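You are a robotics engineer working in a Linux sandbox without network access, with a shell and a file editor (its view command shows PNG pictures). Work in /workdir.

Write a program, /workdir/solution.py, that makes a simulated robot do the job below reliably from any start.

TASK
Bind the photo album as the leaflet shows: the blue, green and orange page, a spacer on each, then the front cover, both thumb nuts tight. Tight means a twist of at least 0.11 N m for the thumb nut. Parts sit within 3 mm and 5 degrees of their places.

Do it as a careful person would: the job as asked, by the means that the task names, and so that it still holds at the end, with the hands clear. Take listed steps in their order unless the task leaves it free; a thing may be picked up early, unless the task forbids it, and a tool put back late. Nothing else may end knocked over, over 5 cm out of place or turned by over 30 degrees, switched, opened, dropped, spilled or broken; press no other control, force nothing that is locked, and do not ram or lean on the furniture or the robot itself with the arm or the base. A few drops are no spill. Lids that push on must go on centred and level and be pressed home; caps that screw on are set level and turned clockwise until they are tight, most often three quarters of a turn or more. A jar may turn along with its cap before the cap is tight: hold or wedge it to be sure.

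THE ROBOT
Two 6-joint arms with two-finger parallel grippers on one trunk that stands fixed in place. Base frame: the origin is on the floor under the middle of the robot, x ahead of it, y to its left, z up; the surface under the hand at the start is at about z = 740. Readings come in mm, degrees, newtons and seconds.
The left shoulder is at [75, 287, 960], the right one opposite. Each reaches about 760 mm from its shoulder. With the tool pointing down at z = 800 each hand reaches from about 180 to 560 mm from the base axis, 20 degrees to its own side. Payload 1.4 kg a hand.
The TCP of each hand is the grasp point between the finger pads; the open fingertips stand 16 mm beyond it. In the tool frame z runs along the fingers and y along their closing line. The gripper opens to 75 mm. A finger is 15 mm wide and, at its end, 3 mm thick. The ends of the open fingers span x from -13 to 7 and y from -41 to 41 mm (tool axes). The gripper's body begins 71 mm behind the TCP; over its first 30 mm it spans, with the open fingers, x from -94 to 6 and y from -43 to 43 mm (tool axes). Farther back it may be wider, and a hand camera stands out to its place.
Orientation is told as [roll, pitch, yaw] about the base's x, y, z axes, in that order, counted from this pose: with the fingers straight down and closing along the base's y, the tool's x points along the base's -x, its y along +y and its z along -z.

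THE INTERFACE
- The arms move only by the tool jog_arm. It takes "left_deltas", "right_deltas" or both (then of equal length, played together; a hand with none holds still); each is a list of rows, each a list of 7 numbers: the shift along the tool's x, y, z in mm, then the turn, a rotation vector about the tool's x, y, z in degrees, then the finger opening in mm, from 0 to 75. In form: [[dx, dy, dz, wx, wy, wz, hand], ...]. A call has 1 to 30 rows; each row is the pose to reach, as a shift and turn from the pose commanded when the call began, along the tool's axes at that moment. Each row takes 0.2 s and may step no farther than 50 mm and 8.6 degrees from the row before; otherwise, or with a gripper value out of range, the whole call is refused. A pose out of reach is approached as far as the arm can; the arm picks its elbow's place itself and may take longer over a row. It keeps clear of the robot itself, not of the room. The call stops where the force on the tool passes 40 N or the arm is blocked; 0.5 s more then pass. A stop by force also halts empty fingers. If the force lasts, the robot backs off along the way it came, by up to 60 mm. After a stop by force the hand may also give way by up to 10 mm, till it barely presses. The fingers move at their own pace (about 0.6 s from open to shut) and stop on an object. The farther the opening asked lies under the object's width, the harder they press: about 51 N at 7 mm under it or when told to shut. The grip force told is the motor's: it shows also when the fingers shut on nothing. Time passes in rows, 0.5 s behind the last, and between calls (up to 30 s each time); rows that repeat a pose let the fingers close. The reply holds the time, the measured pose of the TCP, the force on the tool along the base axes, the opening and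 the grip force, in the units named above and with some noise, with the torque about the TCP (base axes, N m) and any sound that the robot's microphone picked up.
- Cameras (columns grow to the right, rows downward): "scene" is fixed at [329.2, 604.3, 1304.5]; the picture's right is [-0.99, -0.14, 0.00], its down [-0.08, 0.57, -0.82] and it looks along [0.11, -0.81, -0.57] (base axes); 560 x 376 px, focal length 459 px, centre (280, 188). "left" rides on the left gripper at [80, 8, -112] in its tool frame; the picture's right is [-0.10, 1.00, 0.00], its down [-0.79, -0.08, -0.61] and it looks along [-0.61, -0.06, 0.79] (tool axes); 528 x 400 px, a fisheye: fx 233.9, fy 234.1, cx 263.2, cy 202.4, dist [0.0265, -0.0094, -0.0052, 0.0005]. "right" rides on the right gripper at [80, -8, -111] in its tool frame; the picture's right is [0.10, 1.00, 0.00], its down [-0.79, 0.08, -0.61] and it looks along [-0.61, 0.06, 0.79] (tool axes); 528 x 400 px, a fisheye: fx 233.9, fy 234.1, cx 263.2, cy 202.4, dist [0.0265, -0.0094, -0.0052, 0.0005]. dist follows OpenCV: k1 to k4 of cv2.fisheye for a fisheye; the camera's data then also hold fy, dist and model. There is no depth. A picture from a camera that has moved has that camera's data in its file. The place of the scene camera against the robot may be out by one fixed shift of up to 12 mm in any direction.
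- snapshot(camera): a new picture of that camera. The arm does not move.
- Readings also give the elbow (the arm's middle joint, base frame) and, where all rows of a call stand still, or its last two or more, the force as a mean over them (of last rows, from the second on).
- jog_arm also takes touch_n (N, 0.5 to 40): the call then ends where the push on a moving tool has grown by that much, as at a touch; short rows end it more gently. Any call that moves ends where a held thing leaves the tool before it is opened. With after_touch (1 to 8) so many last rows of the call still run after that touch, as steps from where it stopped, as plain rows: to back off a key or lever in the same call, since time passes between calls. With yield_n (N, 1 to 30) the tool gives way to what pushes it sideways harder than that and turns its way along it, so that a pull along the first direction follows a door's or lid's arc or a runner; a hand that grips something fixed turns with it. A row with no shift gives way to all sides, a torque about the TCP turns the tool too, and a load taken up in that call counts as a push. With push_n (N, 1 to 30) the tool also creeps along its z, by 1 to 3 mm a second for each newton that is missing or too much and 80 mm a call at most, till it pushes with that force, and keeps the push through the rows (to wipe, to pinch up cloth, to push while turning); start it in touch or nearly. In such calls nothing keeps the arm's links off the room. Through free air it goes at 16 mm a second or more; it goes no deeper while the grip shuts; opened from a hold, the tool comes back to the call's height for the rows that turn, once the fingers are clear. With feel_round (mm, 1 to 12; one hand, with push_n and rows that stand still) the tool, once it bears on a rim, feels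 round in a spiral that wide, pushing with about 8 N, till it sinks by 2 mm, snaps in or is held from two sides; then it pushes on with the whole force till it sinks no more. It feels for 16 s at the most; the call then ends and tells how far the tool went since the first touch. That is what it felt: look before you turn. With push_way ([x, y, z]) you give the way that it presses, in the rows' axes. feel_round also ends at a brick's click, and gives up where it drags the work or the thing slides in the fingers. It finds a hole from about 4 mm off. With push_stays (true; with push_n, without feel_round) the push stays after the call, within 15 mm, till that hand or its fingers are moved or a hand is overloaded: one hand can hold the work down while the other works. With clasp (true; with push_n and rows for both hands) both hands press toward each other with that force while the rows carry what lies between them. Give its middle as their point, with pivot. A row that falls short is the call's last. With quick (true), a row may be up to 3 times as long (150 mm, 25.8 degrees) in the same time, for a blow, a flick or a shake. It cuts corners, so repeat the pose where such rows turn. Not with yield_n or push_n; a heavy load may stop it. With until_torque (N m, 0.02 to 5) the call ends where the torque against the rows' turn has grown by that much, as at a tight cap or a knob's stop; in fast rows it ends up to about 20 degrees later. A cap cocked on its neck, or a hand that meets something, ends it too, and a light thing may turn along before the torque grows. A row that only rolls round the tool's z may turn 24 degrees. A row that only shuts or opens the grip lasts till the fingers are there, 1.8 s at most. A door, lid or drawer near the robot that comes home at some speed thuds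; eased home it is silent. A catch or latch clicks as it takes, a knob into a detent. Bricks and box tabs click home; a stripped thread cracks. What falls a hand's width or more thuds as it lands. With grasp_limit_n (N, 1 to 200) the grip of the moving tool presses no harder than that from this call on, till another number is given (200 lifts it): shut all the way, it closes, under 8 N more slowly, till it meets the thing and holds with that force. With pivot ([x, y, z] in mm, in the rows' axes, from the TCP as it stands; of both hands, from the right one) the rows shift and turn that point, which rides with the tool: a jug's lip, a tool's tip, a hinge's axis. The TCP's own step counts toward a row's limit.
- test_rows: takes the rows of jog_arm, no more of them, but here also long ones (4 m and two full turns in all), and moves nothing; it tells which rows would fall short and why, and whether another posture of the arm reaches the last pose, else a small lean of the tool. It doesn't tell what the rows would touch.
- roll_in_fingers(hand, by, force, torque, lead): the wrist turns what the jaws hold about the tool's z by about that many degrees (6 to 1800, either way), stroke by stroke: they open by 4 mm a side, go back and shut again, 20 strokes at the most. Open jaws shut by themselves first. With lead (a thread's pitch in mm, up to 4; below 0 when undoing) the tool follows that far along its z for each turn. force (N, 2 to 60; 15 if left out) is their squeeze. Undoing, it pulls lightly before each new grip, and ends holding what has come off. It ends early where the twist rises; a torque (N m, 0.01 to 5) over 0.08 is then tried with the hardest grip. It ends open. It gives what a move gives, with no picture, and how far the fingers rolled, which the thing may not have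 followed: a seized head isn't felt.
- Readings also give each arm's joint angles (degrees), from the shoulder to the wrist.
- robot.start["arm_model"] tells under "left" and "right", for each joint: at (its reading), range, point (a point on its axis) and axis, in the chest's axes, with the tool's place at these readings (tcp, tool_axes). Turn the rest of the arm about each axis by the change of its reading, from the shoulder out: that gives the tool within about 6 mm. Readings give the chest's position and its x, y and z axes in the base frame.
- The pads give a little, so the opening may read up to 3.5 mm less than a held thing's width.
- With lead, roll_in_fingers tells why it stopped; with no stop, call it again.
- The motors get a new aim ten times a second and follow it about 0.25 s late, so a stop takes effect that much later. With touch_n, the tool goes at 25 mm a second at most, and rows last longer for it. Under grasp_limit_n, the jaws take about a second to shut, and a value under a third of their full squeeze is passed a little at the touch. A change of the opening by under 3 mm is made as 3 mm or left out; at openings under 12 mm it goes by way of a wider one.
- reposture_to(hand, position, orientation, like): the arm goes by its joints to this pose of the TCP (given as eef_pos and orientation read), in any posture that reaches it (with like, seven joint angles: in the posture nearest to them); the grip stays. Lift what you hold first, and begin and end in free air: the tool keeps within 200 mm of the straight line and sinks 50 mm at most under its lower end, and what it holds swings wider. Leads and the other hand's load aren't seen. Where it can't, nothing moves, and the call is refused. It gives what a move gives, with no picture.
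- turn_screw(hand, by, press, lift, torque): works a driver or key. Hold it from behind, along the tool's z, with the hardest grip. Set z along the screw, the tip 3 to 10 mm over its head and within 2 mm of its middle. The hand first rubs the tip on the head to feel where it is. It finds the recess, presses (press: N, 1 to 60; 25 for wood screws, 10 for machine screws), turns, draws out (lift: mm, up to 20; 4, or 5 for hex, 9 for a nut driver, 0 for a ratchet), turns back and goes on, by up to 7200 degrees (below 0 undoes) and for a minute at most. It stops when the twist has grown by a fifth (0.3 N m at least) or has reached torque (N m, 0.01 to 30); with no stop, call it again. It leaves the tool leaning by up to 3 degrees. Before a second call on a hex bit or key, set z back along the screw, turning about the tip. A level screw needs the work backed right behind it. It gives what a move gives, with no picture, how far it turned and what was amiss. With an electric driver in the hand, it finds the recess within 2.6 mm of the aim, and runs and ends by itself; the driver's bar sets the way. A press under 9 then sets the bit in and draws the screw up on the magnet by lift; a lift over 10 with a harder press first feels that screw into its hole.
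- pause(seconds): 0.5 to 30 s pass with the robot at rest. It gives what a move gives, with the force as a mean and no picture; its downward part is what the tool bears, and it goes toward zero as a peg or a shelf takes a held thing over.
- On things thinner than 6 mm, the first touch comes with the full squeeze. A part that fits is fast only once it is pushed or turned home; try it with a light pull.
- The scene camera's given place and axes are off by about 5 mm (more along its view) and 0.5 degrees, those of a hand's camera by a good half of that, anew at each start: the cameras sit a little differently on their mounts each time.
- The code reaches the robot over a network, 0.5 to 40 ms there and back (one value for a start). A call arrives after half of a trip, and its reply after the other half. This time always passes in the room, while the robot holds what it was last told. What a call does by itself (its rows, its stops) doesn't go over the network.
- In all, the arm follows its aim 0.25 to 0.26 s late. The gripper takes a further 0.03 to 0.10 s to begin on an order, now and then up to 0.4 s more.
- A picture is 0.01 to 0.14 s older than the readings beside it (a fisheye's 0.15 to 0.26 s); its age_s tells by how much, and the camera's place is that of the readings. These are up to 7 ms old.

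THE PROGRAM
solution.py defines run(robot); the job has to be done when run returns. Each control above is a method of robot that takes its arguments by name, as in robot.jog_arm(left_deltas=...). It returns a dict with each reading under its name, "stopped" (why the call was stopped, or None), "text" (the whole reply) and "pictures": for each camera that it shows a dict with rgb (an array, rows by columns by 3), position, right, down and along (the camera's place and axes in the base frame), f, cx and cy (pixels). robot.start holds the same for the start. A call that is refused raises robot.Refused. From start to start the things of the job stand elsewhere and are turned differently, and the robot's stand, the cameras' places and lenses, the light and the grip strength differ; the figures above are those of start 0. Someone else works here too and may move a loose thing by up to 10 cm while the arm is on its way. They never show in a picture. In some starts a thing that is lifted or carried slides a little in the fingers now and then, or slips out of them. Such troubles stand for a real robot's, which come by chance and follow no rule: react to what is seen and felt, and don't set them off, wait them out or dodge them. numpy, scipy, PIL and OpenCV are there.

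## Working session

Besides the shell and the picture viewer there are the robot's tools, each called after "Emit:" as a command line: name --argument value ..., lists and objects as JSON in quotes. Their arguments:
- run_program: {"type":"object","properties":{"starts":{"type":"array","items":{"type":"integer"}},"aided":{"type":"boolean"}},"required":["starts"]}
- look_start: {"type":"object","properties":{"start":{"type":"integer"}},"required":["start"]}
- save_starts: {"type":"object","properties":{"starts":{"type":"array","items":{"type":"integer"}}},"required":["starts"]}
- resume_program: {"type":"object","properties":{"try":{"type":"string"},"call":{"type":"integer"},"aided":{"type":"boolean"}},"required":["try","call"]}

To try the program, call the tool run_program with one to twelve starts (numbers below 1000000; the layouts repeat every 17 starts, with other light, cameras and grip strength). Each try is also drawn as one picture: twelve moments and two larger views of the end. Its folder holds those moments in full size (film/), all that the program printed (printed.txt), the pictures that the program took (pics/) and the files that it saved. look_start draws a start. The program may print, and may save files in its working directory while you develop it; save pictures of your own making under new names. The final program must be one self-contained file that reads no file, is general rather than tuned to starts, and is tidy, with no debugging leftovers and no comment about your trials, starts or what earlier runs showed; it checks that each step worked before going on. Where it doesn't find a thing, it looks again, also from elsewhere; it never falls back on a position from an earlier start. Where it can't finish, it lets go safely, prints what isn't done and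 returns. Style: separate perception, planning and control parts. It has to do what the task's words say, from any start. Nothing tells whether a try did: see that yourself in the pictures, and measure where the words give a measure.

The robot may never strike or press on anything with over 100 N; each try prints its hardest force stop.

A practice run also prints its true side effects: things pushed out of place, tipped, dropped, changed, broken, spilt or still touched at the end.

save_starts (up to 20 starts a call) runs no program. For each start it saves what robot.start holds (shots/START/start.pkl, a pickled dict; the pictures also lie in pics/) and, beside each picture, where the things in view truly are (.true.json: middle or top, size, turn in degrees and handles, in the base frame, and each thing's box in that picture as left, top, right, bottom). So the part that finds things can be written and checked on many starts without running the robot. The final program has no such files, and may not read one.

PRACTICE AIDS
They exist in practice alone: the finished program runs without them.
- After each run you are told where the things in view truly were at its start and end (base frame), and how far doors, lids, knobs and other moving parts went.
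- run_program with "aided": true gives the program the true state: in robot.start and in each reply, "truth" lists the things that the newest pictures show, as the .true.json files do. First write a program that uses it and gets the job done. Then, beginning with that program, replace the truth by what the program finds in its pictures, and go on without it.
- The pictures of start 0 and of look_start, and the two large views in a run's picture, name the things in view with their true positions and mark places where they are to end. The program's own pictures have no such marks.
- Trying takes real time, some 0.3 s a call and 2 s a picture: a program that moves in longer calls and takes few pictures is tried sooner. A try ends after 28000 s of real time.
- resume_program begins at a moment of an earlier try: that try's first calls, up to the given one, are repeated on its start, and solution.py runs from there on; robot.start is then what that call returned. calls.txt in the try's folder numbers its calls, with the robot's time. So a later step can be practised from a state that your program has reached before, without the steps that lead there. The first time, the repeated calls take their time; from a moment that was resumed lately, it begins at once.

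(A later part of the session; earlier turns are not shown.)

Emit:
run_program --starts '[412,413,414,415,416,417,418,419,420,421,422,423]' --aided false

```text
start 412: the program ran to its end; ended at 767 s after 353 calls; force stops 0; side effects: none; picture: runs/029_start412/film.png
truly, at the start (base frame, mm): album page middle [512.0, -20.0, 762.0], turned -90.0 degrees; album spacer middle [364.0, -155.0, 753.0], turned -90.0 degrees; album page middle [512.0, 185.0, 762.0], turned -90.0 degrees; album spacer middle [364.0, -205.0, 753.0], turned -90.0 degrees; album page middle [362.0, 185.0, 762.0], turned -90.0 degrees; album spacer middle [364.0, -255.0, 753.0], turned -90.0 degrees; front cover middle [512.0, -210.0, 763.0], turned -90.0 degrees; thumb nut middle [329.0, -315.0, 755.0], turned -90.0 degrees; thumb nut middle [380.0, -324.0, 755.0], turned 73.0 degrees; back cover middle [364.0, -20.0, 775.0], turned -90.0 degrees; photo album project board middle [434.0, -30.0, 748.0], turned -90.0 degrees; photo album leaflet middle [708.0, 21.0, 873.0], turned -88.0 degrees
truly, at the end (base frame, mm): album page middle [365.0, -20.0, 759.0], turned -90.0 degrees; album spacer middle [365.0, 44.0, 760.0], turned -90.0 degrees; album page middle [364.0, -20.0, 771.0], turned -90.0 degrees; album spacer middle [365.0, 44.0, 772.0], turned -90.0 degrees; album page middle [364.0, -21.0, 783.0], turned -90.0 degrees; front cover middle [364.0, -20.0, 796.0], turned -91.0 degrees; thumb nut middle [332.0, 44.0, 799.0], turned -79.0 degrees; thumb nut middle [398.0, 43.0, 799.0], turned 53.0 degrees; yellow rainbow t-shirt middle [544.0, -549.0, 773.0], its own corners (two of the hem, then the upper outer ends) [[478.0, -552.0, 741.0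], [534.0, -554.0, 741.0], [572.0, -648.0, 741.0], [486.0, -471.0, 746.0]], the middle of its top edge [627.0, -555.0, 742.0], 20% lying open; back cover middle [364.0, -20.0, 775.0], turned -91.0 degrees
[121 243s] Trying to put on orange: the left arm stopped in row 7 (left hand): the held thing left the tool; the commanded pose is now the measured one
[353 767s] The album is bound.

start 413: the program ran to its end; ended at 885 s after 389 calls; force stops 0; side effects: none; picture: runs/029_start413/film.png
truly, at the start (base frame, mm): album page middle [562.0, -70.0, 762.0], turned -90.0 degrees; album spacer middle [414.0, -205.0, 753.0], turned -90.0 degrees; album page middle [562.0, 135.0, 762.0], turned -90.0 degrees; album spacer middle [414.0, -255.0, 753.0], turned -90.0 degrees; album page middle [412.0, 135.0, 762.0], turned -90.0 degrees; album spacer middle [414.0, -305.0, 753.0], turned -90.0 degrees; front cover middle [562.0, -260.0, 763.0], turned -90.0 degrees; thumb nut middle [379.0, -365.0, 755.0], turned -90.0 degrees; thumb nut middle [439.0, -365.0, 755.0], turned -90.0 degrees; back cover middle [414.0, -70.0, 775.0], turned -90.0 degrees; photo album project board middle [484.0, -80.0, 748.0], turned -90.0 degrees; photo album leaflet middle [760.0, -101.0, 873.0], turned -93.0 degrees
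truly, at the end (base frame, mm): album page middle [415.0, -70.0, 759.0], turned -90.0 degrees; album spacer middle [416.0, -6.0, 760.0], turned -90.0 degrees; album page middle [415.0, -70.0, 771.0], turned -90.0 degrees; album spacer middle [415.0, -6.0, 772.0], turned -90.0 degrees; album page middle [415.0, -70.0, 783.0], turned -90.0 degrees; album spacer middle [416.0, -6.0, 784.0], turned -90.0 degrees; front cover middle [416.0, -70.0, 796.0], turned -90.0 degrees; thumb nut middle [382.0, -5.0, 799.0], turned -129.0 degrees; thumb nut middle [448.0, -6.0, 799.0], turned -100.0 degrees; back cover middle [414.0, -70.0, 775.0], turned -91.0 degrees; yellow rainbow t-shirt middle [594.0, -599.0, 773.0], its own corners (two of the hem, then the upper outer ends) [[528.0, -602.0, 741.0], [584.0, -604.0, 741.0], [622.0, -698.0, 741.0], [536.0, -521.0, 746.0]], the middle of its top edge [677.0, -605.0, 742.0], 20% lying open; photo album project board middle [484.0, -80.0, 748.0], turned -90.0 degrees
[49 89s] Trying to put on spacer1: spacer1 is not where it should be
[61 119s] Trying to put on spacer1: the right arm stopped in row 6 (right hand): the held thing left the tool; the commanded pose is now the measured one
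[230 512s] Trying to put on nut1: the right arm stopped in row 9 (right hand): the held thing left the tool; the commanded pose is now the measured one
[389 885s] The album is bound.

start 414: the program ran to its end; ended at 860 s after 400 calls; force stops 0; side effects: none; picture: runs/029_start414/film.png
truly, at the start (base frame, mm): album page middle [462.0, 80.0, 762.0], turned -90.0 degrees; album spacer middle [314.0, -55.0, 753.0], turned -90.0 degrees; album page middle [462.0, 285.0, 762.0], turned -90.0 degrees; album spacer middle [314.0, -105.0, 753.0], turned -90.0 degrees; album page middle [312.0, 285.0, 762.0], turned -90.0 degrees; album spacer middle [314.0, -155.0, 753.0], turned -90.0 degrees; front cover middle [462.0, -110.0, 763.0], turned -90.0 degrees; thumb nut middle [279.0, -215.0, 755.0], turned -90.0 degrees; thumb nut middle [332.0, -207.0, 755.0], turned -136.0 degrees; back cover middle [314.0, 80.0, 775.0], turned -90.0 degrees; photo album project board middle [384.0, 70.0, 748.0], turned -90.0 degrees; photo album leaflet middle [643.0, -12.0, 873.0], turned -89.0 degrees
truly, at the end (base frame, mm): album page middle [315.0, 80.0, 759.0], turned -91.0 degrees; album spacer middle [315.0, 144.0, 760.0], turned -91.0 degrees; album page middle [314.0, 80.0, 771.0], turned -91.0 degrees; album spacer middle [315.0, 144.0, 772.0], turned -91.0 degrees; album page middle [314.0, 79.0, 783.0], turned -91.0 degrees; front cover middle [314.0, 79.0, 796.0], turned -91.0 degrees; thumb nut middle [282.0, 144.0, 799.0], turned -15.0 degrees; thumb nut middle [348.0, 143.0, 799.0], turned -171.0 degrees; yellow rainbow t-shirt middle [494.0, -449.0, 773.0], its own corners (two of the hem, then the upper outer ends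) [[428.0, -452.0, 741.0], [484.0, -454.0, 741.0], [522.0, -547.0, 741.0], [436.0, -371.0, 746.0]], the middle of its top edge [577.0, -455.0, 742.0], 20% lying open; back cover middle [314.0, 80.0, 775.0], turned -91.0 degrees; photo album project board middle [384.0, 70.0, 748.0], turned -90.0 degrees
[145 286s] Trying to put on spacer3: spacer3 is not where it should be
[213 444s] Trying to put on nut1: the right hand has come down on something
[400 860s] The album is bound.

start 415: the program ran to its end; ended at 968 s after 424 calls; force stops 0; side effects: none; picture: runs/029_start415/film.png
truly, at the start (base frame, mm): album page middle [562.0, 130.0, 762.0], turned -90.0 degrees; album spacer middle [414.0, -5.0, 753.0], turned -90.0 degrees; album page middle [562.0, 335.0, 762.0], turned -90.0 degrees; album spacer middle [414.0, -55.0, 753.0], turned -90.0 degrees; album page middle [412.0, 335.0, 762.0], turned -90.0 degrees; album spacer middle [414.0, -105.0, 753.0], turned -90.0 degrees; front cover middle [562.0, -60.0, 763.0], turned -90.0 degrees; thumb nut middle [379.0, -165.0, 755.0], turned -90.0 degrees; thumb nut middle [439.0, -165.0, 755.0], turned -90.0 degrees; back cover middle [414.0, 130.0, 775.0], turned -90.0 degrees; photo album project board middle [484.0, 120.0, 748.0], turned -90.0 degrees; yellow rainbow t-shirt middle [594.0, -399.0, 773.0], its own corners (two of the hem, then the upper outer ends) [[528.0, -402.0, 741.0], [584.0, -404.0, 741.0], [622.0, -498.0, 741.0], [536.0, -321.0, 746.0]], the middle of its top edge [677.0, -405.0, 742.0], 20% lying open; photo album leaflet middle [754.0, 155.0, 873.0], turned -92.0 degrees
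truly, at the end (base frame, mm): album page middle [415.0, 129.0, 759.0], turned -90.0 degrees; album spacer middle [414.0, 193.0, 760.0], turned -90.0 degrees; album page middle [415.0, 129.0, 771.0], turned -90.0 degrees; album spacer middle [416.0, 194.0, 772.0], turned -90.0 degrees; album page middle [415.0, 129.0, 783.0], turned -90.0 degrees; front cover middle [415.0, 129.0, 796.0], turned -90.0 degrees; thumb nut middle [382.0, 194.0, 799.0], turned -139.0 degrees; thumb nut middle [448.0, 193.0, 799.0], turned -131.0 degrees; back cover middle [414.0, 130.0, 775.0], turned -91.0 degrees; yellow rainbow t-shirt middle [594.0, -399.0, 773.0], its own corners (two of the hem, then the upper outer ends) [[528.0, -402.0, 741.0], [584.0, -404.0, 741.0], [622.0, -498.0, 741.0], [536.0, -321.0, 746.0]], the middle of its top edge [677.0, -405.0, 742.0], 20% lying open; photo album project board middle [484.0, 120.0, 748.0], turned -90.0 degrees
[155 316s] Trying to put on spacer3: spacer3 is not where it should be
[195 425s] Trying to put on front: the right arm stopped in row 9 (right hand): the held thing left the tool; the commanded pose is now the measured one
[424 968s] The album is bound.

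start 416: the program ran to its end; ended at 876 s after 406 calls; force stops 0; side effects: none; picture: runs/029_start416/film.png
truly, at the start (base frame, mm): album page middle [512.0, 80.0, 762.0], turned -90.0 degrees; album spacer middle [364.0, -55.0, 753.0], turned -90.0 degrees; album page middle [512.0, 285.0, 762.0], turned -90.0 degrees; album spacer middle [364.0, -105.0, 753.0], turned -90.0 degrees; album page middle [362.0, 285.0, 762.0], turned -90.0 degrees; album spacer middle [364.0, -155.0, 753.0], turned -90.0 degrees; front cover middle [505.0, -96.0, 763.0], turned 78.0 degrees; thumb nut middle [329.0, -215.0, 755.0], turned -90.0 degrees; thumb nut middle [389.0, -215.0, 755.0], turned -90.0 degrees; back cover middle [364.0, 80.0, 775.0], turned -90.0 degrees; photo album project board middle [434.0, 70.0, 748.0], turned -90.0 degrees; yellow rainbow t-shirt middle [544.0, -449.0, 773.0], its own corners (two of the hem, then the upper outer ends) [[478.0, -452.0, 741.0], [534.0, -454.0, 741.0], [572.0, -547.0, 741.0], [487.0, -371.0, 746.0]], the middle of its top edge [627.0, -455.0, 742.0], 20% lying open; photo album leaflet middle [721.0, 115.0, 873.0], turned -90.0 degrees
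truly, at the end (base frame, mm): album page middle [364.0, 80.0, 759.0], turned -91.0 degrees; album spacer middle [365.0, 144.0, 760.0], turned -91.0 degrees; album page middle [365.0, 80.0, 771.0], turned -91.0 degrees; album spacer middle [366.0, 144.0, 772.0], turned -91.0 degrees; album page middle [364.0, 80.0, 783.0], turned -91.0 degrees; front cover middle [364.0, 80.0, 796.0], turned -91.0 degrees; thumb nut middle [332.0, 145.0, 799.0], turned -132.0 degrees; thumb nut middle [398.0, 144.0, 799.0], turned -131.0 degrees; yellow rainbow t-shirt middle [544.0, -449.0, 773.0], its own corners (two of the hem, then the upper outer ends) [[478.0, -452.0, 741.0], [534.0, -454.0, 741.0], [572.0, -547.0, 741.0], [487.0, -371.0, 746.0]], the middle of its top edge [627.0, -455.0, 742.0], 20% lying open; back cover middle [364.0, 80.0, 775.0], turned -91.0 degrees; photo album project board middle [434.0, 70.0, 748.0], turned -90.0 degrees
[406 876s] The album is bound.

start 417: the program ran to its end; ended at 931 s after 425 calls; force stops 0; side effects: none; picture: runs/029_start417/film.png
truly, at the start (base frame, mm): album page middle [562.0, 80.0, 762.0], turned -90.0 degrees; album spacer middle [414.0, -55.0, 753.0], turned -90.0 degrees; album page middle [562.0, 285.0, 762.0], turned -90.0 degrees; album spacer middle [414.0, -105.0, 753.0], turned -90.0 degrees; album page middle [412.0, 285.0, 762.0], turned -90.0 degrees; album spacer middle [414.0, -155.0, 753.0], turned -90.0 degrees; front cover middle [562.0, -110.0, 763.0], turned -90.0 degrees; thumb nut middle [387.0, -205.0, 755.0], turned 149.0 degrees; thumb nut middle [439.0, -215.0, 755.0], turned -90.0 degrees; back cover middle [414.0, 80.0, 775.0], turned -90.0 degrees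; photo album project board middle [484.0, 70.0, 748.0], turned -90.0 degrees; yellow rainbow t-shirt middle [594.0, -449.0, 773.0], its own corners (two of the hem, then the upper outer ends) [[528.0, -452.0, 741.0], [584.0, -454.0, 741.0], [622.0, -548.0, 741.0], [536.0, -371.0, 746.0]], the middle of its top edge [677.0, -455.0, 742.0], 20% lying open; photo album leaflet middle [780.0, 151.0, 873.0], turned -89.0 degrees
truly, at the end (base frame, mm): album page middle [415.0, 80.0, 759.0], turned -91.0 degrees; album spacer middle [416.0, 143.0, 760.0], turned -91.0 degrees; album page middle [415.0, 79.0, 771.0], turned -91.0 degrees; album spacer middle [416.0, 143.0, 772.0], turned -91.0 degrees; album page middle [414.0, 79.0, 783.0], turned -91.0 degrees; album spacer middle [415.0, 143.0, 784.0], turned -91.0 degrees; front cover middle [415.0, 80.0, 796.0], turned -91.0 degrees; thumb nut middle [382.0, 144.0, 799.0], turned 106.0 degrees; thumb nut middle [448.0, 143.0, 799.0], turned -135.0 degrees; yellow rainbow t-shirt middle [594.0, -449.0, 773.0], its own corners (two of the hem, then the upper outer ends) [[528.0, -452.0, 741.0], [584.0, -454.0, 741.0], [622.0, -548.0, 741.0], [536.0, -371.0, 746.0]], the middle of its top edge [677.0, -455.0, 742.0], 20% lying open; back cover middle [414.0, 80.0, 775.0], turned -91.0 degrees
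[425 931s] The album is bound.

start 418: the program ran to its end; ended at 822 s after 370 calls; force stops 0; side effects: none; picture: runs/029_start418/film.png
truly, at the start (base frame, mm): album page middle [562.0, -70.0, 762.0], turned -90.0 degrees; album spacer middle [414.0, -205.0, 753.0], turned -90.0 degrees; album page middle [562.0, 135.0, 762.0], turned -90.0 degrees; album spacer middle [414.0, -255.0, 753.0], turned -90.0 degrees; album page middle [412.0, 135.0, 762.0], turned -90.0 degrees; album spacer middle [414.0, -305.0, 753.0], turned -90.0 degrees; front cover middle [562.0, -260.0, 763.0], turned -90.0 degrees; thumb nut middle [379.0, -365.0, 755.0], turned -90.0 degrees; thumb nut middle [439.0, -365.0, 755.0], turned -90.0 degrees; back cover middle [414.0, -70.0, 775.0], turned -90.0 degrees; photo album project board middle [484.0, -80.0, 748.0], turned -90.0 degrees
truly, at the end (base frame, mm): album page middle [415.0, -70.0, 759.0], turned -91.0 degrees; album spacer middle [416.0, -6.0, 760.0], turned -91.0 degrees; album page middle [413.0, -70.0, 771.0], turned -91.0 degrees; album spacer middle [416.0, -6.0, 772.0], turned -91.0 degrees; album page middle [416.0, -70.0, 783.0], turned -90.0 degrees; album spacer middle [416.0, -6.0, 784.0], turned -91.0 degrees; front cover middle [415.0, -70.0, 796.0], turned -90.0 degrees; thumb nut middle [382.0, -5.0, 799.0], turned -108.0 degrees; thumb nut middle [448.0, -6.0, 799.0], turned -104.0 degrees; back cover middle [414.0, -70.0, 775.0], turned -91.0 degrees; yellow rainbow t-shirt middle [594.0, -599.0, 773.0], its own corners (two of the hem, then the upper outer ends) [[528.0, -602.0, 741.0], [584.0, -604.0, 741.0], [622.0, -698.0, 741.0], [536.0, -521.0,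 746.0]], the middle of its top edge [677.0, -605.0, 742.0], 20% lying open; photo album project board middle [484.0, -80.0, 748.0], turned -90.0 degrees
[370 822s] The album is bound.

start 419: the program ran to its end; ended at 827 s after 403 calls; force stops 0; side effects: none; picture: runs/029_start419/film.png
truly, at the start (base frame, mm): album page middle [512.0, -20.0, 762.0], turned -90.0 degrees; album spacer middle [364.0, -155.0, 753.0], turned -90.0 degrees; album page middle [512.0, 185.0, 762.0], turned -90.0 degrees; album spacer middle [364.0, -205.0, 753.0], turned -90.0 degrees; album page middle [362.0, 185.0, 762.0], turned -90.0 degrees; album spacer middle [364.0, -255.0, 753.0], turned -90.0 degrees; front cover middle [512.0, -210.0, 763.0], turned -90.0 degrees; thumb nut middle [314.0, -332.0, 755.0], turned -165.0 degrees; thumb nut middle [403.0, -328.0, 755.0], turned -172.0 degrees; back cover middle [364.0, -20.0, 775.0], turned -90.0 degrees; photo album project board middle [434.0, -30.0, 748.0], turned -90.0 degrees
truly, at the end (base frame, mm): album page middle [364.0, -20.0, 759.0], turned -91.0 degrees; album spacer middle [365.0, 44.0, 760.0], turned -91.0 degrees; album page middle [364.0, -20.0, 771.0], turned -91.0 degrees; album spacer middle [364.0, 44.0, 772.0], turned -91.0 degrees; album page middle [363.0, -20.0, 783.0], turned -91.0 degrees; front cover middle [365.0, -20.0, 796.0], turned -90.0 degrees; thumb nut middle [332.0, 44.0, 799.0], turned -179.0 degrees; thumb nut middle [398.0, 43.0, 799.0], turned -174.0 degrees; yellow rainbow t-shirt middle [544.0, -549.0, 773.0], its own corners (two of the hem, then the upper outer ends) [[478.0, -552.0, 741.0], [534.0, -554.0, 741.0], [572.0, -648.0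, 741.0], [486.0, -471.0, 746.0]], the middle of its top edge [627.0, -555.0, 742.0], 20% lying open; back cover middle [364.0, -20.0, 775.0], turned -91.0 degrees; photo album project board middle [434.0, -30.0, 748.0], turned -90.0 degrees
[53 89s] Trying to put on spacer1: spacer1 is not where it should be
[204 377s] Trying to put on front: the right arm stopped in row 9 (right hand): the held thing left the tool; the commanded pose is now the measured one
[403 827s] The album is bound.

start 420: the program ran to its end; ended at 559 s after 220 calls; force stops 0; side effects: none; picture: runs/029_start420/film.png
truly, at the start (base frame, mm): album page middle [562.0, -20.0, 762.0], turned -90.0 degrees; album spacer middle [414.0, -155.0, 753.0], turned -90.0 degrees; album page middle [562.0, 185.0, 762.0], turned -90.0 degrees; album spacer middle [414.0, -205.0, 753.0], turned -90.0 degrees; album page middle [412.0, 185.0, 762.0], turned -90.0 degrees; album spacer middle [414.0, -255.0, 753.0], turned -90.0 degrees; front cover middle [562.0, -210.0, 763.0], turned -90.0 degrees; thumb nut middle [379.0, -315.0, 755.0], turned -90.0 degrees; thumb nut middle [439.0, -315.0, 755.0], turned -90.0 degrees; back cover middle [414.0, -20.0, 775.0], turned -90.0 degrees; photo album project board middle [484.0, -30.0, 748.0], turned -90.0 degrees; yellow rainbow t-shirt middle [594.0, -549.0, 773.0], its own corners (two of the hem, then the upper outer ends) [[528.0, -552.0, 741.0], [584.0, -554.0, 741.0], [622.0, -648.0, 741.0], [536.0, -471.0, 746.0]], the middle of its top edge [677.0, -555.0, 742.0], 20% lying open
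truly, at the end (base frame, mm): album page middle [414.0, -21.0, 759.0], turned -90.0 degrees; album spacer middle [413.0, 43.0, 760.0], turned -90.0 degrees; album page middle [562.0, 185.0, 762.0], turned -90.0 degrees; album spacer middle [414.0, -205.0, 753.0], turned -90.0 degrees; album page middle [412.0, 185.0, 762.0], turned -90.0 degrees; album spacer middle [414.0, -255.0, 753.0], turned -90.0 degrees; front cover middle [562.0, -210.0, 763.0], turned -90.0 degrees; thumb nut middle [379.0, -315.0, 755.0], turned -90.0 degrees; thumb nut middle [439.0, -315.0, 755.0], turned -90.0 degrees; yellow rainbow t-shirt middle [594.0, -549.0, 773.0], its own corners (two of the hem, then the upper outer ends) [[528.0, -552.0, 741.0], [584.0, -554.0, 741.0], [622.0, -648.0, 741.0], [536.0, -471.0, 746.0]], the middle of its top edge [677.0, -555.0, 742.0], 20% lying open
[93 220s] Trying to put on green: the fingers do not get round green
[108 253s] Trying to put on green: the fingers do not get round green
[123 285s] Trying to put on green: the fingers do not get round green
[136 313s] Trying to put on green: the fingers do not get round green
[151 354s] Trying to put on green: the fingers do not get round green
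[164 391s] Trying to put on green: the fingers do not get round green
[179 433s] Trying to put on green: the fingers do not get round green
[186 457s] Trying to put on green: green is not where it should be
[203 514s] Trying to put on green: the fingers do not get round green
[216 550s] Trying to put on green: the fingers do not get round green
[220 559s] Not done: put on green, put on spacer2, put on orange, put on spacer3, put on front, put on nut1, tighten nut1, put on nut2, tighten nut2, try nut1 once more

start 421: the program ran to its end; ended at 800 s after 378 calls; force stops 0; side effects: none; picture: runs/029_start421/film.png
truly, at the start (base frame, mm): album page middle [462.0, 80.0, 762.0], turned -90.0 degrees; album spacer middle [314.0, -55.0, 753.0], turned -90.0 degrees; album page middle [462.0, 285.0, 762.0], turned -90.0 degrees; album spacer middle [314.0, -105.0, 753.0], turned -90.0 degrees; album page middle [312.0, 285.0, 762.0], turned -90.0 degrees; album spacer middle [314.0, -155.0, 753.0], turned -90.0 degrees; front cover middle [462.0, -110.0, 763.0], turned -90.0 degrees; thumb nut middle [302.0, -211.0, 755.0], turned 33.0 degrees; thumb nut middle [339.0, -215.0, 755.0], turned -90.0 degrees; back cover middle [314.0, 80.0, 775.0], turned -90.0 degrees; photo album project board middle [384.0, 70.0, 748.0], turned -90.0 degrees; photo album leaflet middle [663.0, 108.0, 873.0], turned -86.0 degrees; yellow rainbow t-shirt middle [494.0, -449.0, 773.0], its own corners (two of the hem, then the upper outer ends) [[428.0, -452.0, 741.0], [484.0, -454.0, 741.0], [522.0, -547.0, 741.0], [436.0, -371.0, 746.0]], the middle of its top edge [577.0, -455.0, 742.0], 20% lying open
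truly, at the end (base frame, mm): album page middle [315.0, 79.0, 759.0], turned -90.0 degrees; album spacer middle [316.0, 143.0, 760.0], turned -90.0 degrees; album page middle [314.0, 79.0, 771.0], turned -91.0 degrees; album spacer middle [316.0, 143.0, 772.0], turned -90.0 degrees; album page middle [315.0, 80.0, 783.0], turned -90.0 degrees; front cover middle [316.0, 79.0, 796.0], turned -90.0 degrees; thumb nut middle [282.0, 144.0, 799.0], turned 80.0 degrees; thumb nut middle [348.0, 143.0, 799.0], turned -134.0 degrees; yellow rainbow t-shirt middle [494.0, -449.0, 773.0], its own corners (two of the hem, then the upper outer ends) [[428.0, -452.0, 741.0], [484.0, -454.0, 741.0], [522.0, -547.0, 741.0], [436.0, -371.0, 746.0]], the middle of its top edge [577.0, -455.0, 742.0], 20% lying open; back cover middle [314.0, 80.0, 775.0], turned -91.0 degrees; photo album project board middle [384.0, 70.0, 748.0], turned -90.0 degrees
[378 800s] The album is bound.

start 422: the program ran to its end; ended at 409 s after 179 calls; force stops 0; side effects: none; picture: runs/029_start422/film.png
truly, at the start (base frame, mm): album page middle [462.0, 30.0, 762.0], turned -90.0 degrees; album spacer middle [314.0, -105.0, 753.0], turned -90.0 degrees; album page middle [462.0, 235.0, 762.0], turned -90.0 degrees; album spacer middle [314.0, -155.0, 753.0], turned -90.0 degrees; album page middle [312.0, 235.0, 762.0], turned -90.0 degrees; album spacer middle [314.0, -205.0, 753.0], turned -90.0 degrees; front cover middle [473.0, -173.0, 763.0], turned 65.0 degrees; thumb nut middle [279.0, -265.0, 755.0], turned -90.0 degrees; thumb nut middle [339.0, -265.0, 755.0], turned -90.0 degrees; back cover middle [314.0, 30.0, 775.0], turned -90.0 degrees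; photo album project board middle [384.0, 20.0, 748.0], turned -90.0 degrees; photo album leaflet middle [671.0, 47.0, 873.0], turned -90.0 degrees
truly, at the end (base frame, mm): album page middle [314.0, 31.0, 759.0], turned -90.0 degrees; album spacer middle [363.0, -66.0, 753.0], turned -88.0 degrees; album page middle [462.0, 235.0, 762.0], turned -90.0 degrees; album spacer middle [314.0, -155.0, 753.0], turned -90.0 degrees; album page middle [312.0, 235.0, 762.0], turned -90.0 degrees; album spacer middle [314.0, -205.0, 753.0], turned -90.0 degrees; front cover middle [473.0, -173.0, 763.0], turned 65.0 degrees; thumb nut middle [279.0, -265.0, 755.0], turned -90.0 degrees; thumb nut middle [339.0, -265.0, 755.0], turned -90.0 degrees; yellow rainbow t-shirt middle [494.0, -499.0, 773.0], its own corners (two of the hem, then the upper outer ends) [[428.0, -502.0, 741.0], [484.0, -504.0, 741.0], [522.0, -597.0, 741.0], [437.0, -421.0, 746.0]], the middle of its top edge [577.0, -505.0, 742.0], 20% lying open; back cover middle [314.0, 31.0, 775.0], turned -90.0 degrees; photo album project board middle [384.0, 20.0, 748.0], turned -90.0 degrees
[54 101s] Trying to put on spacer1: spacer1 is not where it should be
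[71 147s] Trying to put on spacer1: the fingers do not get round spacer1
[85 181s] Trying to put on spacer1: the right hand has come down on something
[97 211s] Trying to put on spacer1: the left hand has come down on something
[111 245s] Trying to put on spacer1: the right hand has come down on something
[126 280s] Trying to put on spacer1: the fingers do not get round spacer1
[136 305s] Trying to put on spacer1: the right hand has come down on something
[150 339s] Trying to put on spacer1: the left hand has come down on something
[160 365s] Trying to put on spacer1: the right hand has come down on something
[175 399s] Trying to put on spacer1: the fingers do not get round spacer1
[179 409s] Not done: put on spacer1, put on green, put on spacer2, put on orange, put on spacer3, put on front, put on nut1, tighten nut1, put on nut2, tighten nut2, try nut1 once more

start 423: the program ran to its end; ended at 868 s after 402 calls; force stops 0; side effects: none; picture: runs/029_start423/film.png
truly, at the start (base frame, mm): album page middle [512.0, 80.0, 762.0], turned -90.0 degrees; album spacer middle [364.0, -55.0, 753.0], turned -90.0 degrees; album page middle [512.0, 285.0, 762.0], turned -90.0 degrees; album spacer middle [364.0, -105.0, 753.0], turned -90.0 degrees; album page middle [362.0, 285.0, 762.0], turned -90.0 degrees; album spacer middle [364.0, -155.0, 753.0], turned -90.0 degrees; front cover middle [512.0, -110.0, 763.0], turned -90.0 degrees; thumb nut middle [319.0, -220.0, 755.0], turned -90.0 degrees; thumb nut middle [389.0, -215.0, 755.0], turned -90.0 degrees; back cover middle [364.0, 80.0, 775.0], turned -90.0 degrees; photo album project board middle [434.0, 70.0, 748.0], turned -90.0 degrees
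truly, at the end (base frame, mm): album page middle [365.0, 80.0, 759.0], turned -90.0 degrees; album spacer middle [365.0, 143.0, 760.0], turned -91.0 degrees; album page middle [364.0, 80.0, 771.0], turned -91.0 degrees; album spacer middle [366.0, 144.0, 772.0], turned -91.0 degrees; album page middle [363.0, 79.0, 783.0], turned -91.0 degrees; album spacer middle [366.0, 144.0, 784.0], turned -91.0 degrees; front cover middle [364.0, 79.0, 796.0], turned -91.0 degrees; thumb nut middle [332.0, 144.0, 799.0], turned -138.0 degrees; thumb nut middle [398.0, 143.0, 799.0], turned -129.0 degrees; yellow rainbow t-shirt middle [544.0, -449.0, 773.0], its own corners (two of the hem, then the upper outer ends) [[478.0, -452.0, 741.0], [534.0, -454.0, 741.0], [572.0, -547.0, 741.0], [487.0, -371.0, 746.0]], the middle of its top edge [627.0, -455.0, 742.0], 20% lying open; back cover middle [364.0, 80.0, 775.0], turned -91.0 degrees; photo album project board middle [434.0, 70.0, 748.0], turned -90.0 degrees
[402 868s] The album is bound.
```

```bash
cd /workdir; ls; ls dev | head -100; ls runs | tail -30
```

```text
dev
m.png
pics
runs
shots
show_truth.py
solution.py
start0
D.pkl
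G.pkl
ana.py
ba.py
bench.pkl
bench.py
body.pkl
build.py
cmp20.py
detail.txt
drops.pkl
drops_old.pkl
ed.py
explore1.py
explore2.py
explore3.py
fing.py
fing2.py
fr.pkl
gain.pkl
geo0.py
lib.py
load.py
main.py
mkbench.py
mkdrops.py
mkdrops2.py
mont.py
o1.txt
o2.txt
old
p1_geom.py
p2_model.py
p3_vision.py
p3_world.py
p4_kin.py
p5_plan.py
p6_arm.py
p7_job.py
plans_v19.txt
see.py
see2.py
seek.pkl
seek_base.pkl
seek_v22a.pkl
slides.pkl
sumr.sh
t1.py
t10.py
t11.py
t12.py
t13.py
t14.py
t15.py
t16.py
t2.py
t20.py
t21.py
t22.py
t23.py
t24.py
t25.py
t26.py
t27.py
t28.py
t29.py
t3.py
t30.py
t31.py
t32.py
t33.py
t34.py
t35.py
t36.py
t37.py
t38.py
t39.py
t4.py
t40.py
t41.py
t42.py
t43.py
t44.py
t45.py
t46.py
t47.py
t48.py
t49.py
t5.py
t50.py
t51.py
t52.py
t53.py
t54.py
t55.py
t56.py
t57.py
t58.py
t59.py
t6.py
022_start311
023_start400
023_start401
023_start402
023_start403
023_start404
023_start405
023_start406
023_start407
023_start408
023_start409
023_start410
023_start411
024_start405
025_start405
026_start405
027_start405
028_start405
029_start412
029_start413
029_start414
029_start415
029_start416
029_start417
029_start418
029_start419
029_start420
029_start421
029_start422
029_start423
```

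```bash
cd /workdir; cat dev/p7_job.py
```

```text
# ======================================================================
# Control: the job
# ======================================================================

class Job:
    ATTEMPTS = 10
    VIEW_HEIGHT = 170.0
    TWIST = 0.2  # N m; well over what counts as tight, since the reading is coarse

    def __init__(self, robot):
        self.robot = robot
        self.arms = [Arm(robot, 'left'), Arm(robot, 'right')]
        self.scene = Scene()
        self.tried, self.searches = {name: [] for name in ALBUM}, dict.fromkeys(KIT, 0)
        self.turned = {'nut1': 0.0, 'nut2': 0.0}

    # ---- the order of work

    def steps(self):
        """(what is to be done, the method that tries it once and tells whether it is done, its subject)"""
        steps = [('find the kit', self.find_kit, None)]
        steps += [(f'calibrate the {arm.side} hand', self.calibrate, arm) for arm in self.arms]
        for name in ALBUM:
            steps.append((f'put on {name}', self.put_on, name))
            if kind_of(name) == 'nut':
                steps.append((f'tighten {name}', self.tighten, name))
        return steps + [('try nut1 once more', self.tighten, 'nut1')]

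    def run(self, steps):
        while steps and self.persist(*steps[0]):
            steps.pop(0)
            checkpoint(self, len(steps))  # dev
        for arm in sorted(self.arms, key=lambda arm: arm is not self.arm):
            try:
                arm.park()
            except Trouble as trouble:
                print(f'Could not park: {trouble}')
        print('Not done: ' + ', '.join(step[0] for step in steps) if steps else 'The album is bound.')

    def persist(self, what, method, subject):
        for _ in range(self.ATTEMPTS):
            say('=====', what)  # dev
            try:
                if method(subject):
                    return True
            except (Trouble, np.linalg.LinAlgError, cv2.error) as trouble:
                print(f'Trying to {what}: {trouble}')
                self.let_go()
        return False

    def let_go(self):
        """Frees the working hand and lifts it clear; a part in mid-air is put down first."""
        arm, scene = self.arm, self.scene
        try:
            arm.set_grip(arm.grip)
            scene.follow(arm)
            if scene.held and arm.opening > 6 and not scene.on_posts(scene.held):
                arm.rise()
                self.put_down(nearest_rest(arm, scene), guided=False)
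        except Trouble as trouble:
            print(f'Putting down: {trouble}')
        if scene.held:
            scene.follow(arm)
            scene.unsure.add(scene.held)
            scene.held = None
        try:
            arm.set_grip(min(75.0, max(arm.grip, arm.opening + 12)))
            arm.rise()
        except Trouble as trouble:
            print(f'Letting go: {trouble}')

    # ---- looking

    def use(self, arm):
        for other in self.arms:
            if other is not arm:
                other.park()
        self.arm = arm
        return arm

    def view(self, arms, point, height):
        arm, tool = plan_view(arms, point, height)
        self.use(arm).grip = 75.0
        arm.move(raised(arm.pose), raised(tool), tool)

    def look(self, name=None, spread=LYING, posts=False):
        """Takes and gives a picture, which has to bear out the part named and any large one that is held."""
        scene = self.scene
        if scene.held and self.arm.opening < 6:
            raise Trouble(f'{scene.held} has left the fingers')
        spreads = {} if name is None else {name: spread}
        needed = [*spreads, *scene.watched()]
        if posts:
            spreads['back'] = BETWEEN_BLOCKS
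            needed += ['back'] if scene.held and not scene.stacked else []
        picture = self.arm.picture()
        for missing in scene.update(picture, self.arm, spreads, needed).intersection(needed):
            scene.unsure.add(missing)
            raise Trouble(f'{missing} is not where it should be')
        return picture

    def find_kit(self, _):
        """Places the board by the pictures of the start, or else by new ones."""
        boards = {}
        for arm in self.arms:
            picture = Picture(self.robot.start['pictures'][arm.side])
            arm.gripper.mask(picture, arm.opening, margin=8)
            board = find_board(picture, picture.told_pose, self.scene.layout())
            if board is not None:
                boards[arm] = board
        if not boards:
            return self.find_board()
        mean = np.mean([(*board[:2, 3], MAT_Z, yaw_of(board)) for board in boards.values()], axis=0)
        self.scene.place_board(flat_pose(*mean))
        for arm, board in boards.items():
            arm.bias.learn(arm.joints, flat_pose(*mean) @ inverse(board) @ arm.camera, arm.gripper.mount)
        return True

    def find_board(self):
        for point in ((430, 0), (400, -160), (400, 160), (520, 0)):
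            self.view(self.arms, point, 220.0)
            board = find_board(self.arm.picture(), self.arm.camera, self.scene.layout())
            if board is not None:
                self.scene.place_board(board)
                self.scene.unsure = set(self.scene.poses) - {'board', *self.scene.stacked}
                return True
        raise Trouble('the board is not in view')

    def calibrate(self, arm):
        """Surveys the kit with a hand's camera, and measures how that camera sits by the fingers in its pictures."""
        scene = self.scene
        self.make_sure('board')
        self.view([arm], scene.poses['back'][:3, 3] + (50, 0, 0), self.VIEW_HEIGHT)
        scene.unsure &= scene.update(arm.picture(), arm, dict.fromkeys(scene.unsure, LYING), sought=True)
        self.view([arm], scene.poses['back'][:3, 3], 75.0)
        views = []
        for opening in (75.0, 40.0, 20.0):
            arm.set_grip(opening)
            views.append((arm.picture(), arm.opening))
        share = arm.gripper.calibrate(views)
        say('calibration', share, difference(arm.gripper.mount, arm.gripper.told_mount))  # dev
        if share < 0.4:
            arm.gripper.mount = arm.gripper.told_mount
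            raise Trouble('the fingers do not show clearly')
        self.look()
        return True

    def make_sure(self, name):
        """Seeks a thing from several sides, unless its place is known."""
        scene = self.scene
        if name not in scene.unsure:
            return
        if name == 'board':
            self.find_board()
            return
        self.searches[name] += 1
        for point in search_points(scene, name, self.searches[name] - 1):
            try:
                self.view(self.arms, point, self.VIEW_HEIGHT - 30)
            except Trouble as trouble:
                print(f'Looking for {name}: {trouble}')
                continue
            picture = self.arm.picture()
            scene.update(picture, self.arm, {})
            if scene.seek(picture, self.arm.camera, name):
                return
        raise Trouble(f'{name} is nowhere in view')

    # ---- moving the parts

    def put_on(self, name):
        scene = self.scene
        for thing in ('board', 'back', name):
            self.make_sure(thing)
        if not scene.in_place(name):
            carry, direct = plan_carry(self.arms, scene, name, self.tried[name])
            self.tried[name].append(carry)
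            say('carry', carry.arm.side, carry.cost, 'direct' if direct else 'relay', carry.end[:3, 3], yaw_of(carry.end), 'lean', tilt_of(carry.grasp), 'heading', heading_of(scene.poses[name] @ carry.grasp), heading_of(carry.end @ carry.grasp))  # dev
            self.use(carry.arm)
            self.take(name, carry.grasp)
            if not direct:
                self.put_down(carry.end)
                self.tried[name].clear()
                return False
            self.thread(inverse(scene.goal(name)) @ carry.end)
        if scene.in_place(name) and kind_of(name) != 'nut':
            scene.stacked.append(name)
        return scene.in_place(name)

    def reach_for(self, name, tool):
        """Brings the open fingers round a part, by sight: first to above the pose that `tool` gives, then down."""
        arm, spread = self.arm, self.scene.spread_at_rest(name)
        via = [raised(arm.pose), raised(tool())]
        for above, tolerance in ((25.0, 4.5), (0.0, 1.5)):
            for _ in range(4):
                arm.settle(shifted(tool(), z=above), via)
                self.look(name, spread)
                via, miss = (), difference(arm.pose, shifted(tool(), z=above))
                say('grasp miss', miss)  # dev
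                if np.abs(miss[:3]).max() < tolerance:
                    break
            else:
                raise Trouble(f'the fingers do not get round {name}')

    def take(self, name, grasp):
        arm, scene, kind = self.arm, self.scene, kind_of(name)
        width = HANDLES[kind].width
        cramped = hindered(Relief(scene.without(name)), kind, scene.poses[name] @ grasp, FINGER_ROOM)
        arm.grip = width + (LEAST_ROOM if cramped and not scene.on_posts(name) else FINGER_ROOM)
        self.reach_for(name, lambda: scene.poses[name] @ grasp)
        arm.set_grip(0.0)
        say('closed', arm.opening)  # dev
        if not width - 5 < arm.opening < width + 1.5:
            scene.unsure.add(name)
            raise Trouble(f'the grip on {name} is {arm.opening:.0f} mm wide')
        self.look(None if kind == 'nut' else name, scene.spread_at_rest(name))
        scene.hold(name, arm)

    def holding(self, pose):
        """The tool's pose that brings the held part to a pose."""
        return pose @ inverse(self.scene.in_hand)

    def bring_over(self, pose):
        """Carries the held part, level and high over all else, and comes down to a pose in free air."""
        arm, scene, tool = self.arm, self.scene, self.holding(pose)
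        arm.rise()
        scene.follow(arm)
        here = scene.poses[scene.held]
        level = raised(self.holding(flat_pose(*here[:3, 3], yaw_of(here))))
        start = level if tilt_of(here) > 8 and arm.bias.strain(level) < np.inf else raised(arm.pose)
        arm.settle(tool, via=[start, raised(tool)])

    def release(self, pose, spread):
        """Opens the fingers, lifts the hand, and looks whether the part lies at the pose."""
        arm, scene, name = self.arm, self.scene, self.scene.held
        arm.set_grip(HANDLES[kind_of(name)].width + 14)
        scene.held, scene.poses[name] = None, pose
        arm.rise()
        self.look(name, spread, posts=spread is THREADED)

    def put_down(self, place, guided=True):
        self.bring_over(shifted(place, z=8))
        if guided:
            self.look()
        self.arm.sink(self.holding(shifted(place, z=-1)))
        self.release(place, LYING)

    def thread(self, way_round):
        """Puts the held part on the posts, slides it home and lets go; a nut gets its first quarter turn."""
        arm, scene, name = self.arm, self.scene, self.scene.held

        def target(height):
            return shifted(scene.goal(name) @ way_round, z=height)

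        if not scene.on_posts(name):
            self.start_on_posts(target, POST_TOP - ALBUM[name][2])
        if kind_of(name) == 'nut':
            pressed = target(THREAD_START - 1)
            arm.move(*[self.holding(pressed @ flat_pose(0, 0, 0, -turned)) for turned in range(15, 91, 15)])
            self.turned[name] = 0.0
            self.release(target(THREAD_START), THREADED)
        else:
            self.slide_down(target)
            self.release(target(0.0), THREADED)
        say('placed', hole_misses(kind_of(name), scene.poses[name], scene.goal(name)).ravel())  # dev

    def start_on_posts(self, target, tips):
        """Sets the held part's holes over the posts' tips by sight, and lowers it on to them."""
        arm, scene, name = self.arm, self.scene, self.scene.held
        for reach in (2.5, 3.0, 3.5):
            self.bring_over(shifted(target(tips + 10), *step_aside(scene, kind_of(name), self.holding(target(0)))))
            picture = self.look(posts=True)
            slide = scene.slide_of_nut(picture, arm.camera) if kind_of(name) == 'nut' else 0.0
            say('slide', slide)  # dev
            if slide > 4.5:
                scene.hold(name, arm, lower=slide)
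                raise Trouble(f'{name} has slid in the fingers')
            for _ in range(4):
                arm.settle(self.holding(target(tips + 3)))
                self.look()
                misses = hole_misses(kind_of(name), scene.poses[name], target(tips))
                say('holes', misses.ravel(), 'slid', difference(scene.in_hand, scene.as_gripped))  # dev
                if np.linalg.norm(misses[:, :2], axis=1).max() < 0.8:
                    break
            arm.sink(self.holding(target(tips - 5)), pace=1.0)
            self.look()
            say('in', hole_misses(kind_of(name), scene.poses[name], target(tips)).ravel())  # dev
            if not scene.on_posts(name):
                self.wiggle(target(tips - 4), reach)
                self.look()
                say('in after wiggle', hole_misses(kind_of(name), scene.poses[name], target(tips)).ravel())  # dev
            if scene.on_posts(name):
                return
            if kind_of(name) == 'nut' and self.held_by_post():
                scene.hold(name, arm, lower=scene.height(name) - THREAD_START)
                return
        raise Trouble(f'{name} does not go on')

    def held_by_post(self):
        """Draws the held nut sideways and tells whether the post holds it back. A nut that has slid down in the
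        fingers seems to stand on the tip when it is on, and lifting it then would lift the album."""
        scene = self.scene
        before = scene.poses[scene.held]
        self.arm.move(self.holding(shifted(before, *scene.poses['back'][:3, :3] @ (0, -14, 0))), pace=2.0)
        self.look()
        say('TUG', difference(scene.poses[scene.held], before), self.arm.force)  # dev
        return np.linalg.norm(difference(scene.poses[scene.held], before)[:2]) < 4.0

    def slide_down(self, target):
        """Lowers the held part along the posts in short steps, and works it loose where it catches."""
        arm, scene, name = self.arm, self.scene, self.scene.held
        catches = 0
        while scene.height(name) > 1.2:
            wanted = max(-1.5, scene.height(name) - 12)
            arm.sink(self.holding(target(wanted)))
            scene.follow(arm)
            if wanted < 0 or scene.height(name) > wanted + 3.5:
                self.look()
            say('down', wanted, hole_misses(kind_of(name), scene.poses[name], target(0)).ravel(), arm.force)  # dev
            if scene.height(name) > max(1.2, wanted + 3.5):
                catches += 1
                if catches > 5:
                    raise Trouble(f'{name} sticks on the posts')
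                self.wiggle(target(max(-2.0, scene.height(name) - 4)), 2.5 + 0.5 * catches)
                self.look()
                say('CAUGHT', catches, hole_misses(kind_of(name), scene.poses[name], target(0)).ravel())  # dev

    def wiggle(self, pose, reach):
        """Moves the held part to and fro about a pose that lies a little deeper than it has got."""
        phases = np.linspace(0, 4 * np.pi, 25)
        steps = [(reach * np.sin(a), reach * np.sin(1.5 * a), 0, 0, 0, 0.4 * reach * np.sin(2.5 * a)) for a in phases]
        self.arm.send(self.arm.aims_for([self.holding(nudged(pose, np.array(step))) for step in steps]))

    # ---- tightening

    def tighten(self, name):
        scene = self.scene
        for thing in ('board', 'back', name):
            self.make_sure(thing)
        if not scene.on_posts(name):
            self.put_on(name)
            return False
        turning = plan_turning(self.arms, scene.goal(name))
        say('turning', turning.arm.side, turning.lean, turning.first, turning.last)  # dev
        arm = self.use(turning.arm)
        arm.grip = HANDLES['nut'].width + FINGER_ROOM
        self.reach_for(name, lambda: turning.tool(turning.first))
        tight = self.screw(name, turning)
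        arm.set_grip(HANDLES['nut'].width + 12)
        arm.rise()
        scene.poses[name] = shifted(scene.goal(name), z=max(0.0, 1 - self.turned[name] / NUT_RUN) * THREAD_START)
        self.look(name, THREADED)
        say('nut', tight, self.turned[name], hole_misses('nut', scene.poses[name], scene.goal(name)).ravel())  # dev
        return tight and (scene.height(name) < 2.0 or self.turned[name] > 0.8 * NUT_RUN)

    def screw(self, name, turning):
        """Runs a nut down with quick strokes, and pulls it up slowly once it resists; tells if it got tight."""
        arm, width = self.arm, HANDLES['nut'].width
        resists = True
        for _ in range(40):
            if not resists:
                stroke = turning.arc(turning.first, turning.last, 18)
                resists = arm.swing(stroke, 0.0, expected='torque', until_torque=0.12)
                say('stroke', resists, heading_of(arm.pose), arm.opening, arm.twist, truth_of('nut'))  # dev
            elif self.pull_up(turning):
                return True
            else:
                resists = False
            self.turned[name] += turning.first - heading_of(arm.pose)
            if not width - 5 < arm.opening < width + 1.5:
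                raise Trouble('the fingers have lost the nut')
            arm.swing(turning.arc(heading_of(arm.pose), turning.first, 22), width + 10)
        return False

    def pull_up(self, turning):
        """Turns a nut in small steps till the twist, less that of the empty hand, is enough or shows it loose."""
        arm, idle, twists = self.arm, [], []
        for heading in (turning.first - 6, turning.first - 12):
            arm.move(turning.tool(heading))
            idle.append(arm.twist)
        arm.set_grip(0.0)
        for heading in np.arange(turning.first - 20, turning.last, -8):
            arm.move(turning.tool(heading))
            twists.append(arm.twist - np.mean(idle))
            if len(twists) > 1 and min(twists[-2:]) > self.TWIST - 0.04 and np.mean(twists[-2:]) > self.TWIST:
                say('tight', np.array(idle), np.array(twists))  # dev
                return True
            if len(twists) > 4 and np.mean(twists[-3:]) < 0.06:
                break
        say('loose', np.array(idle), np.array(twists))  # dev
        return False


def run(robot):
    job = Job(robot)
    job.run(job.steps())
```

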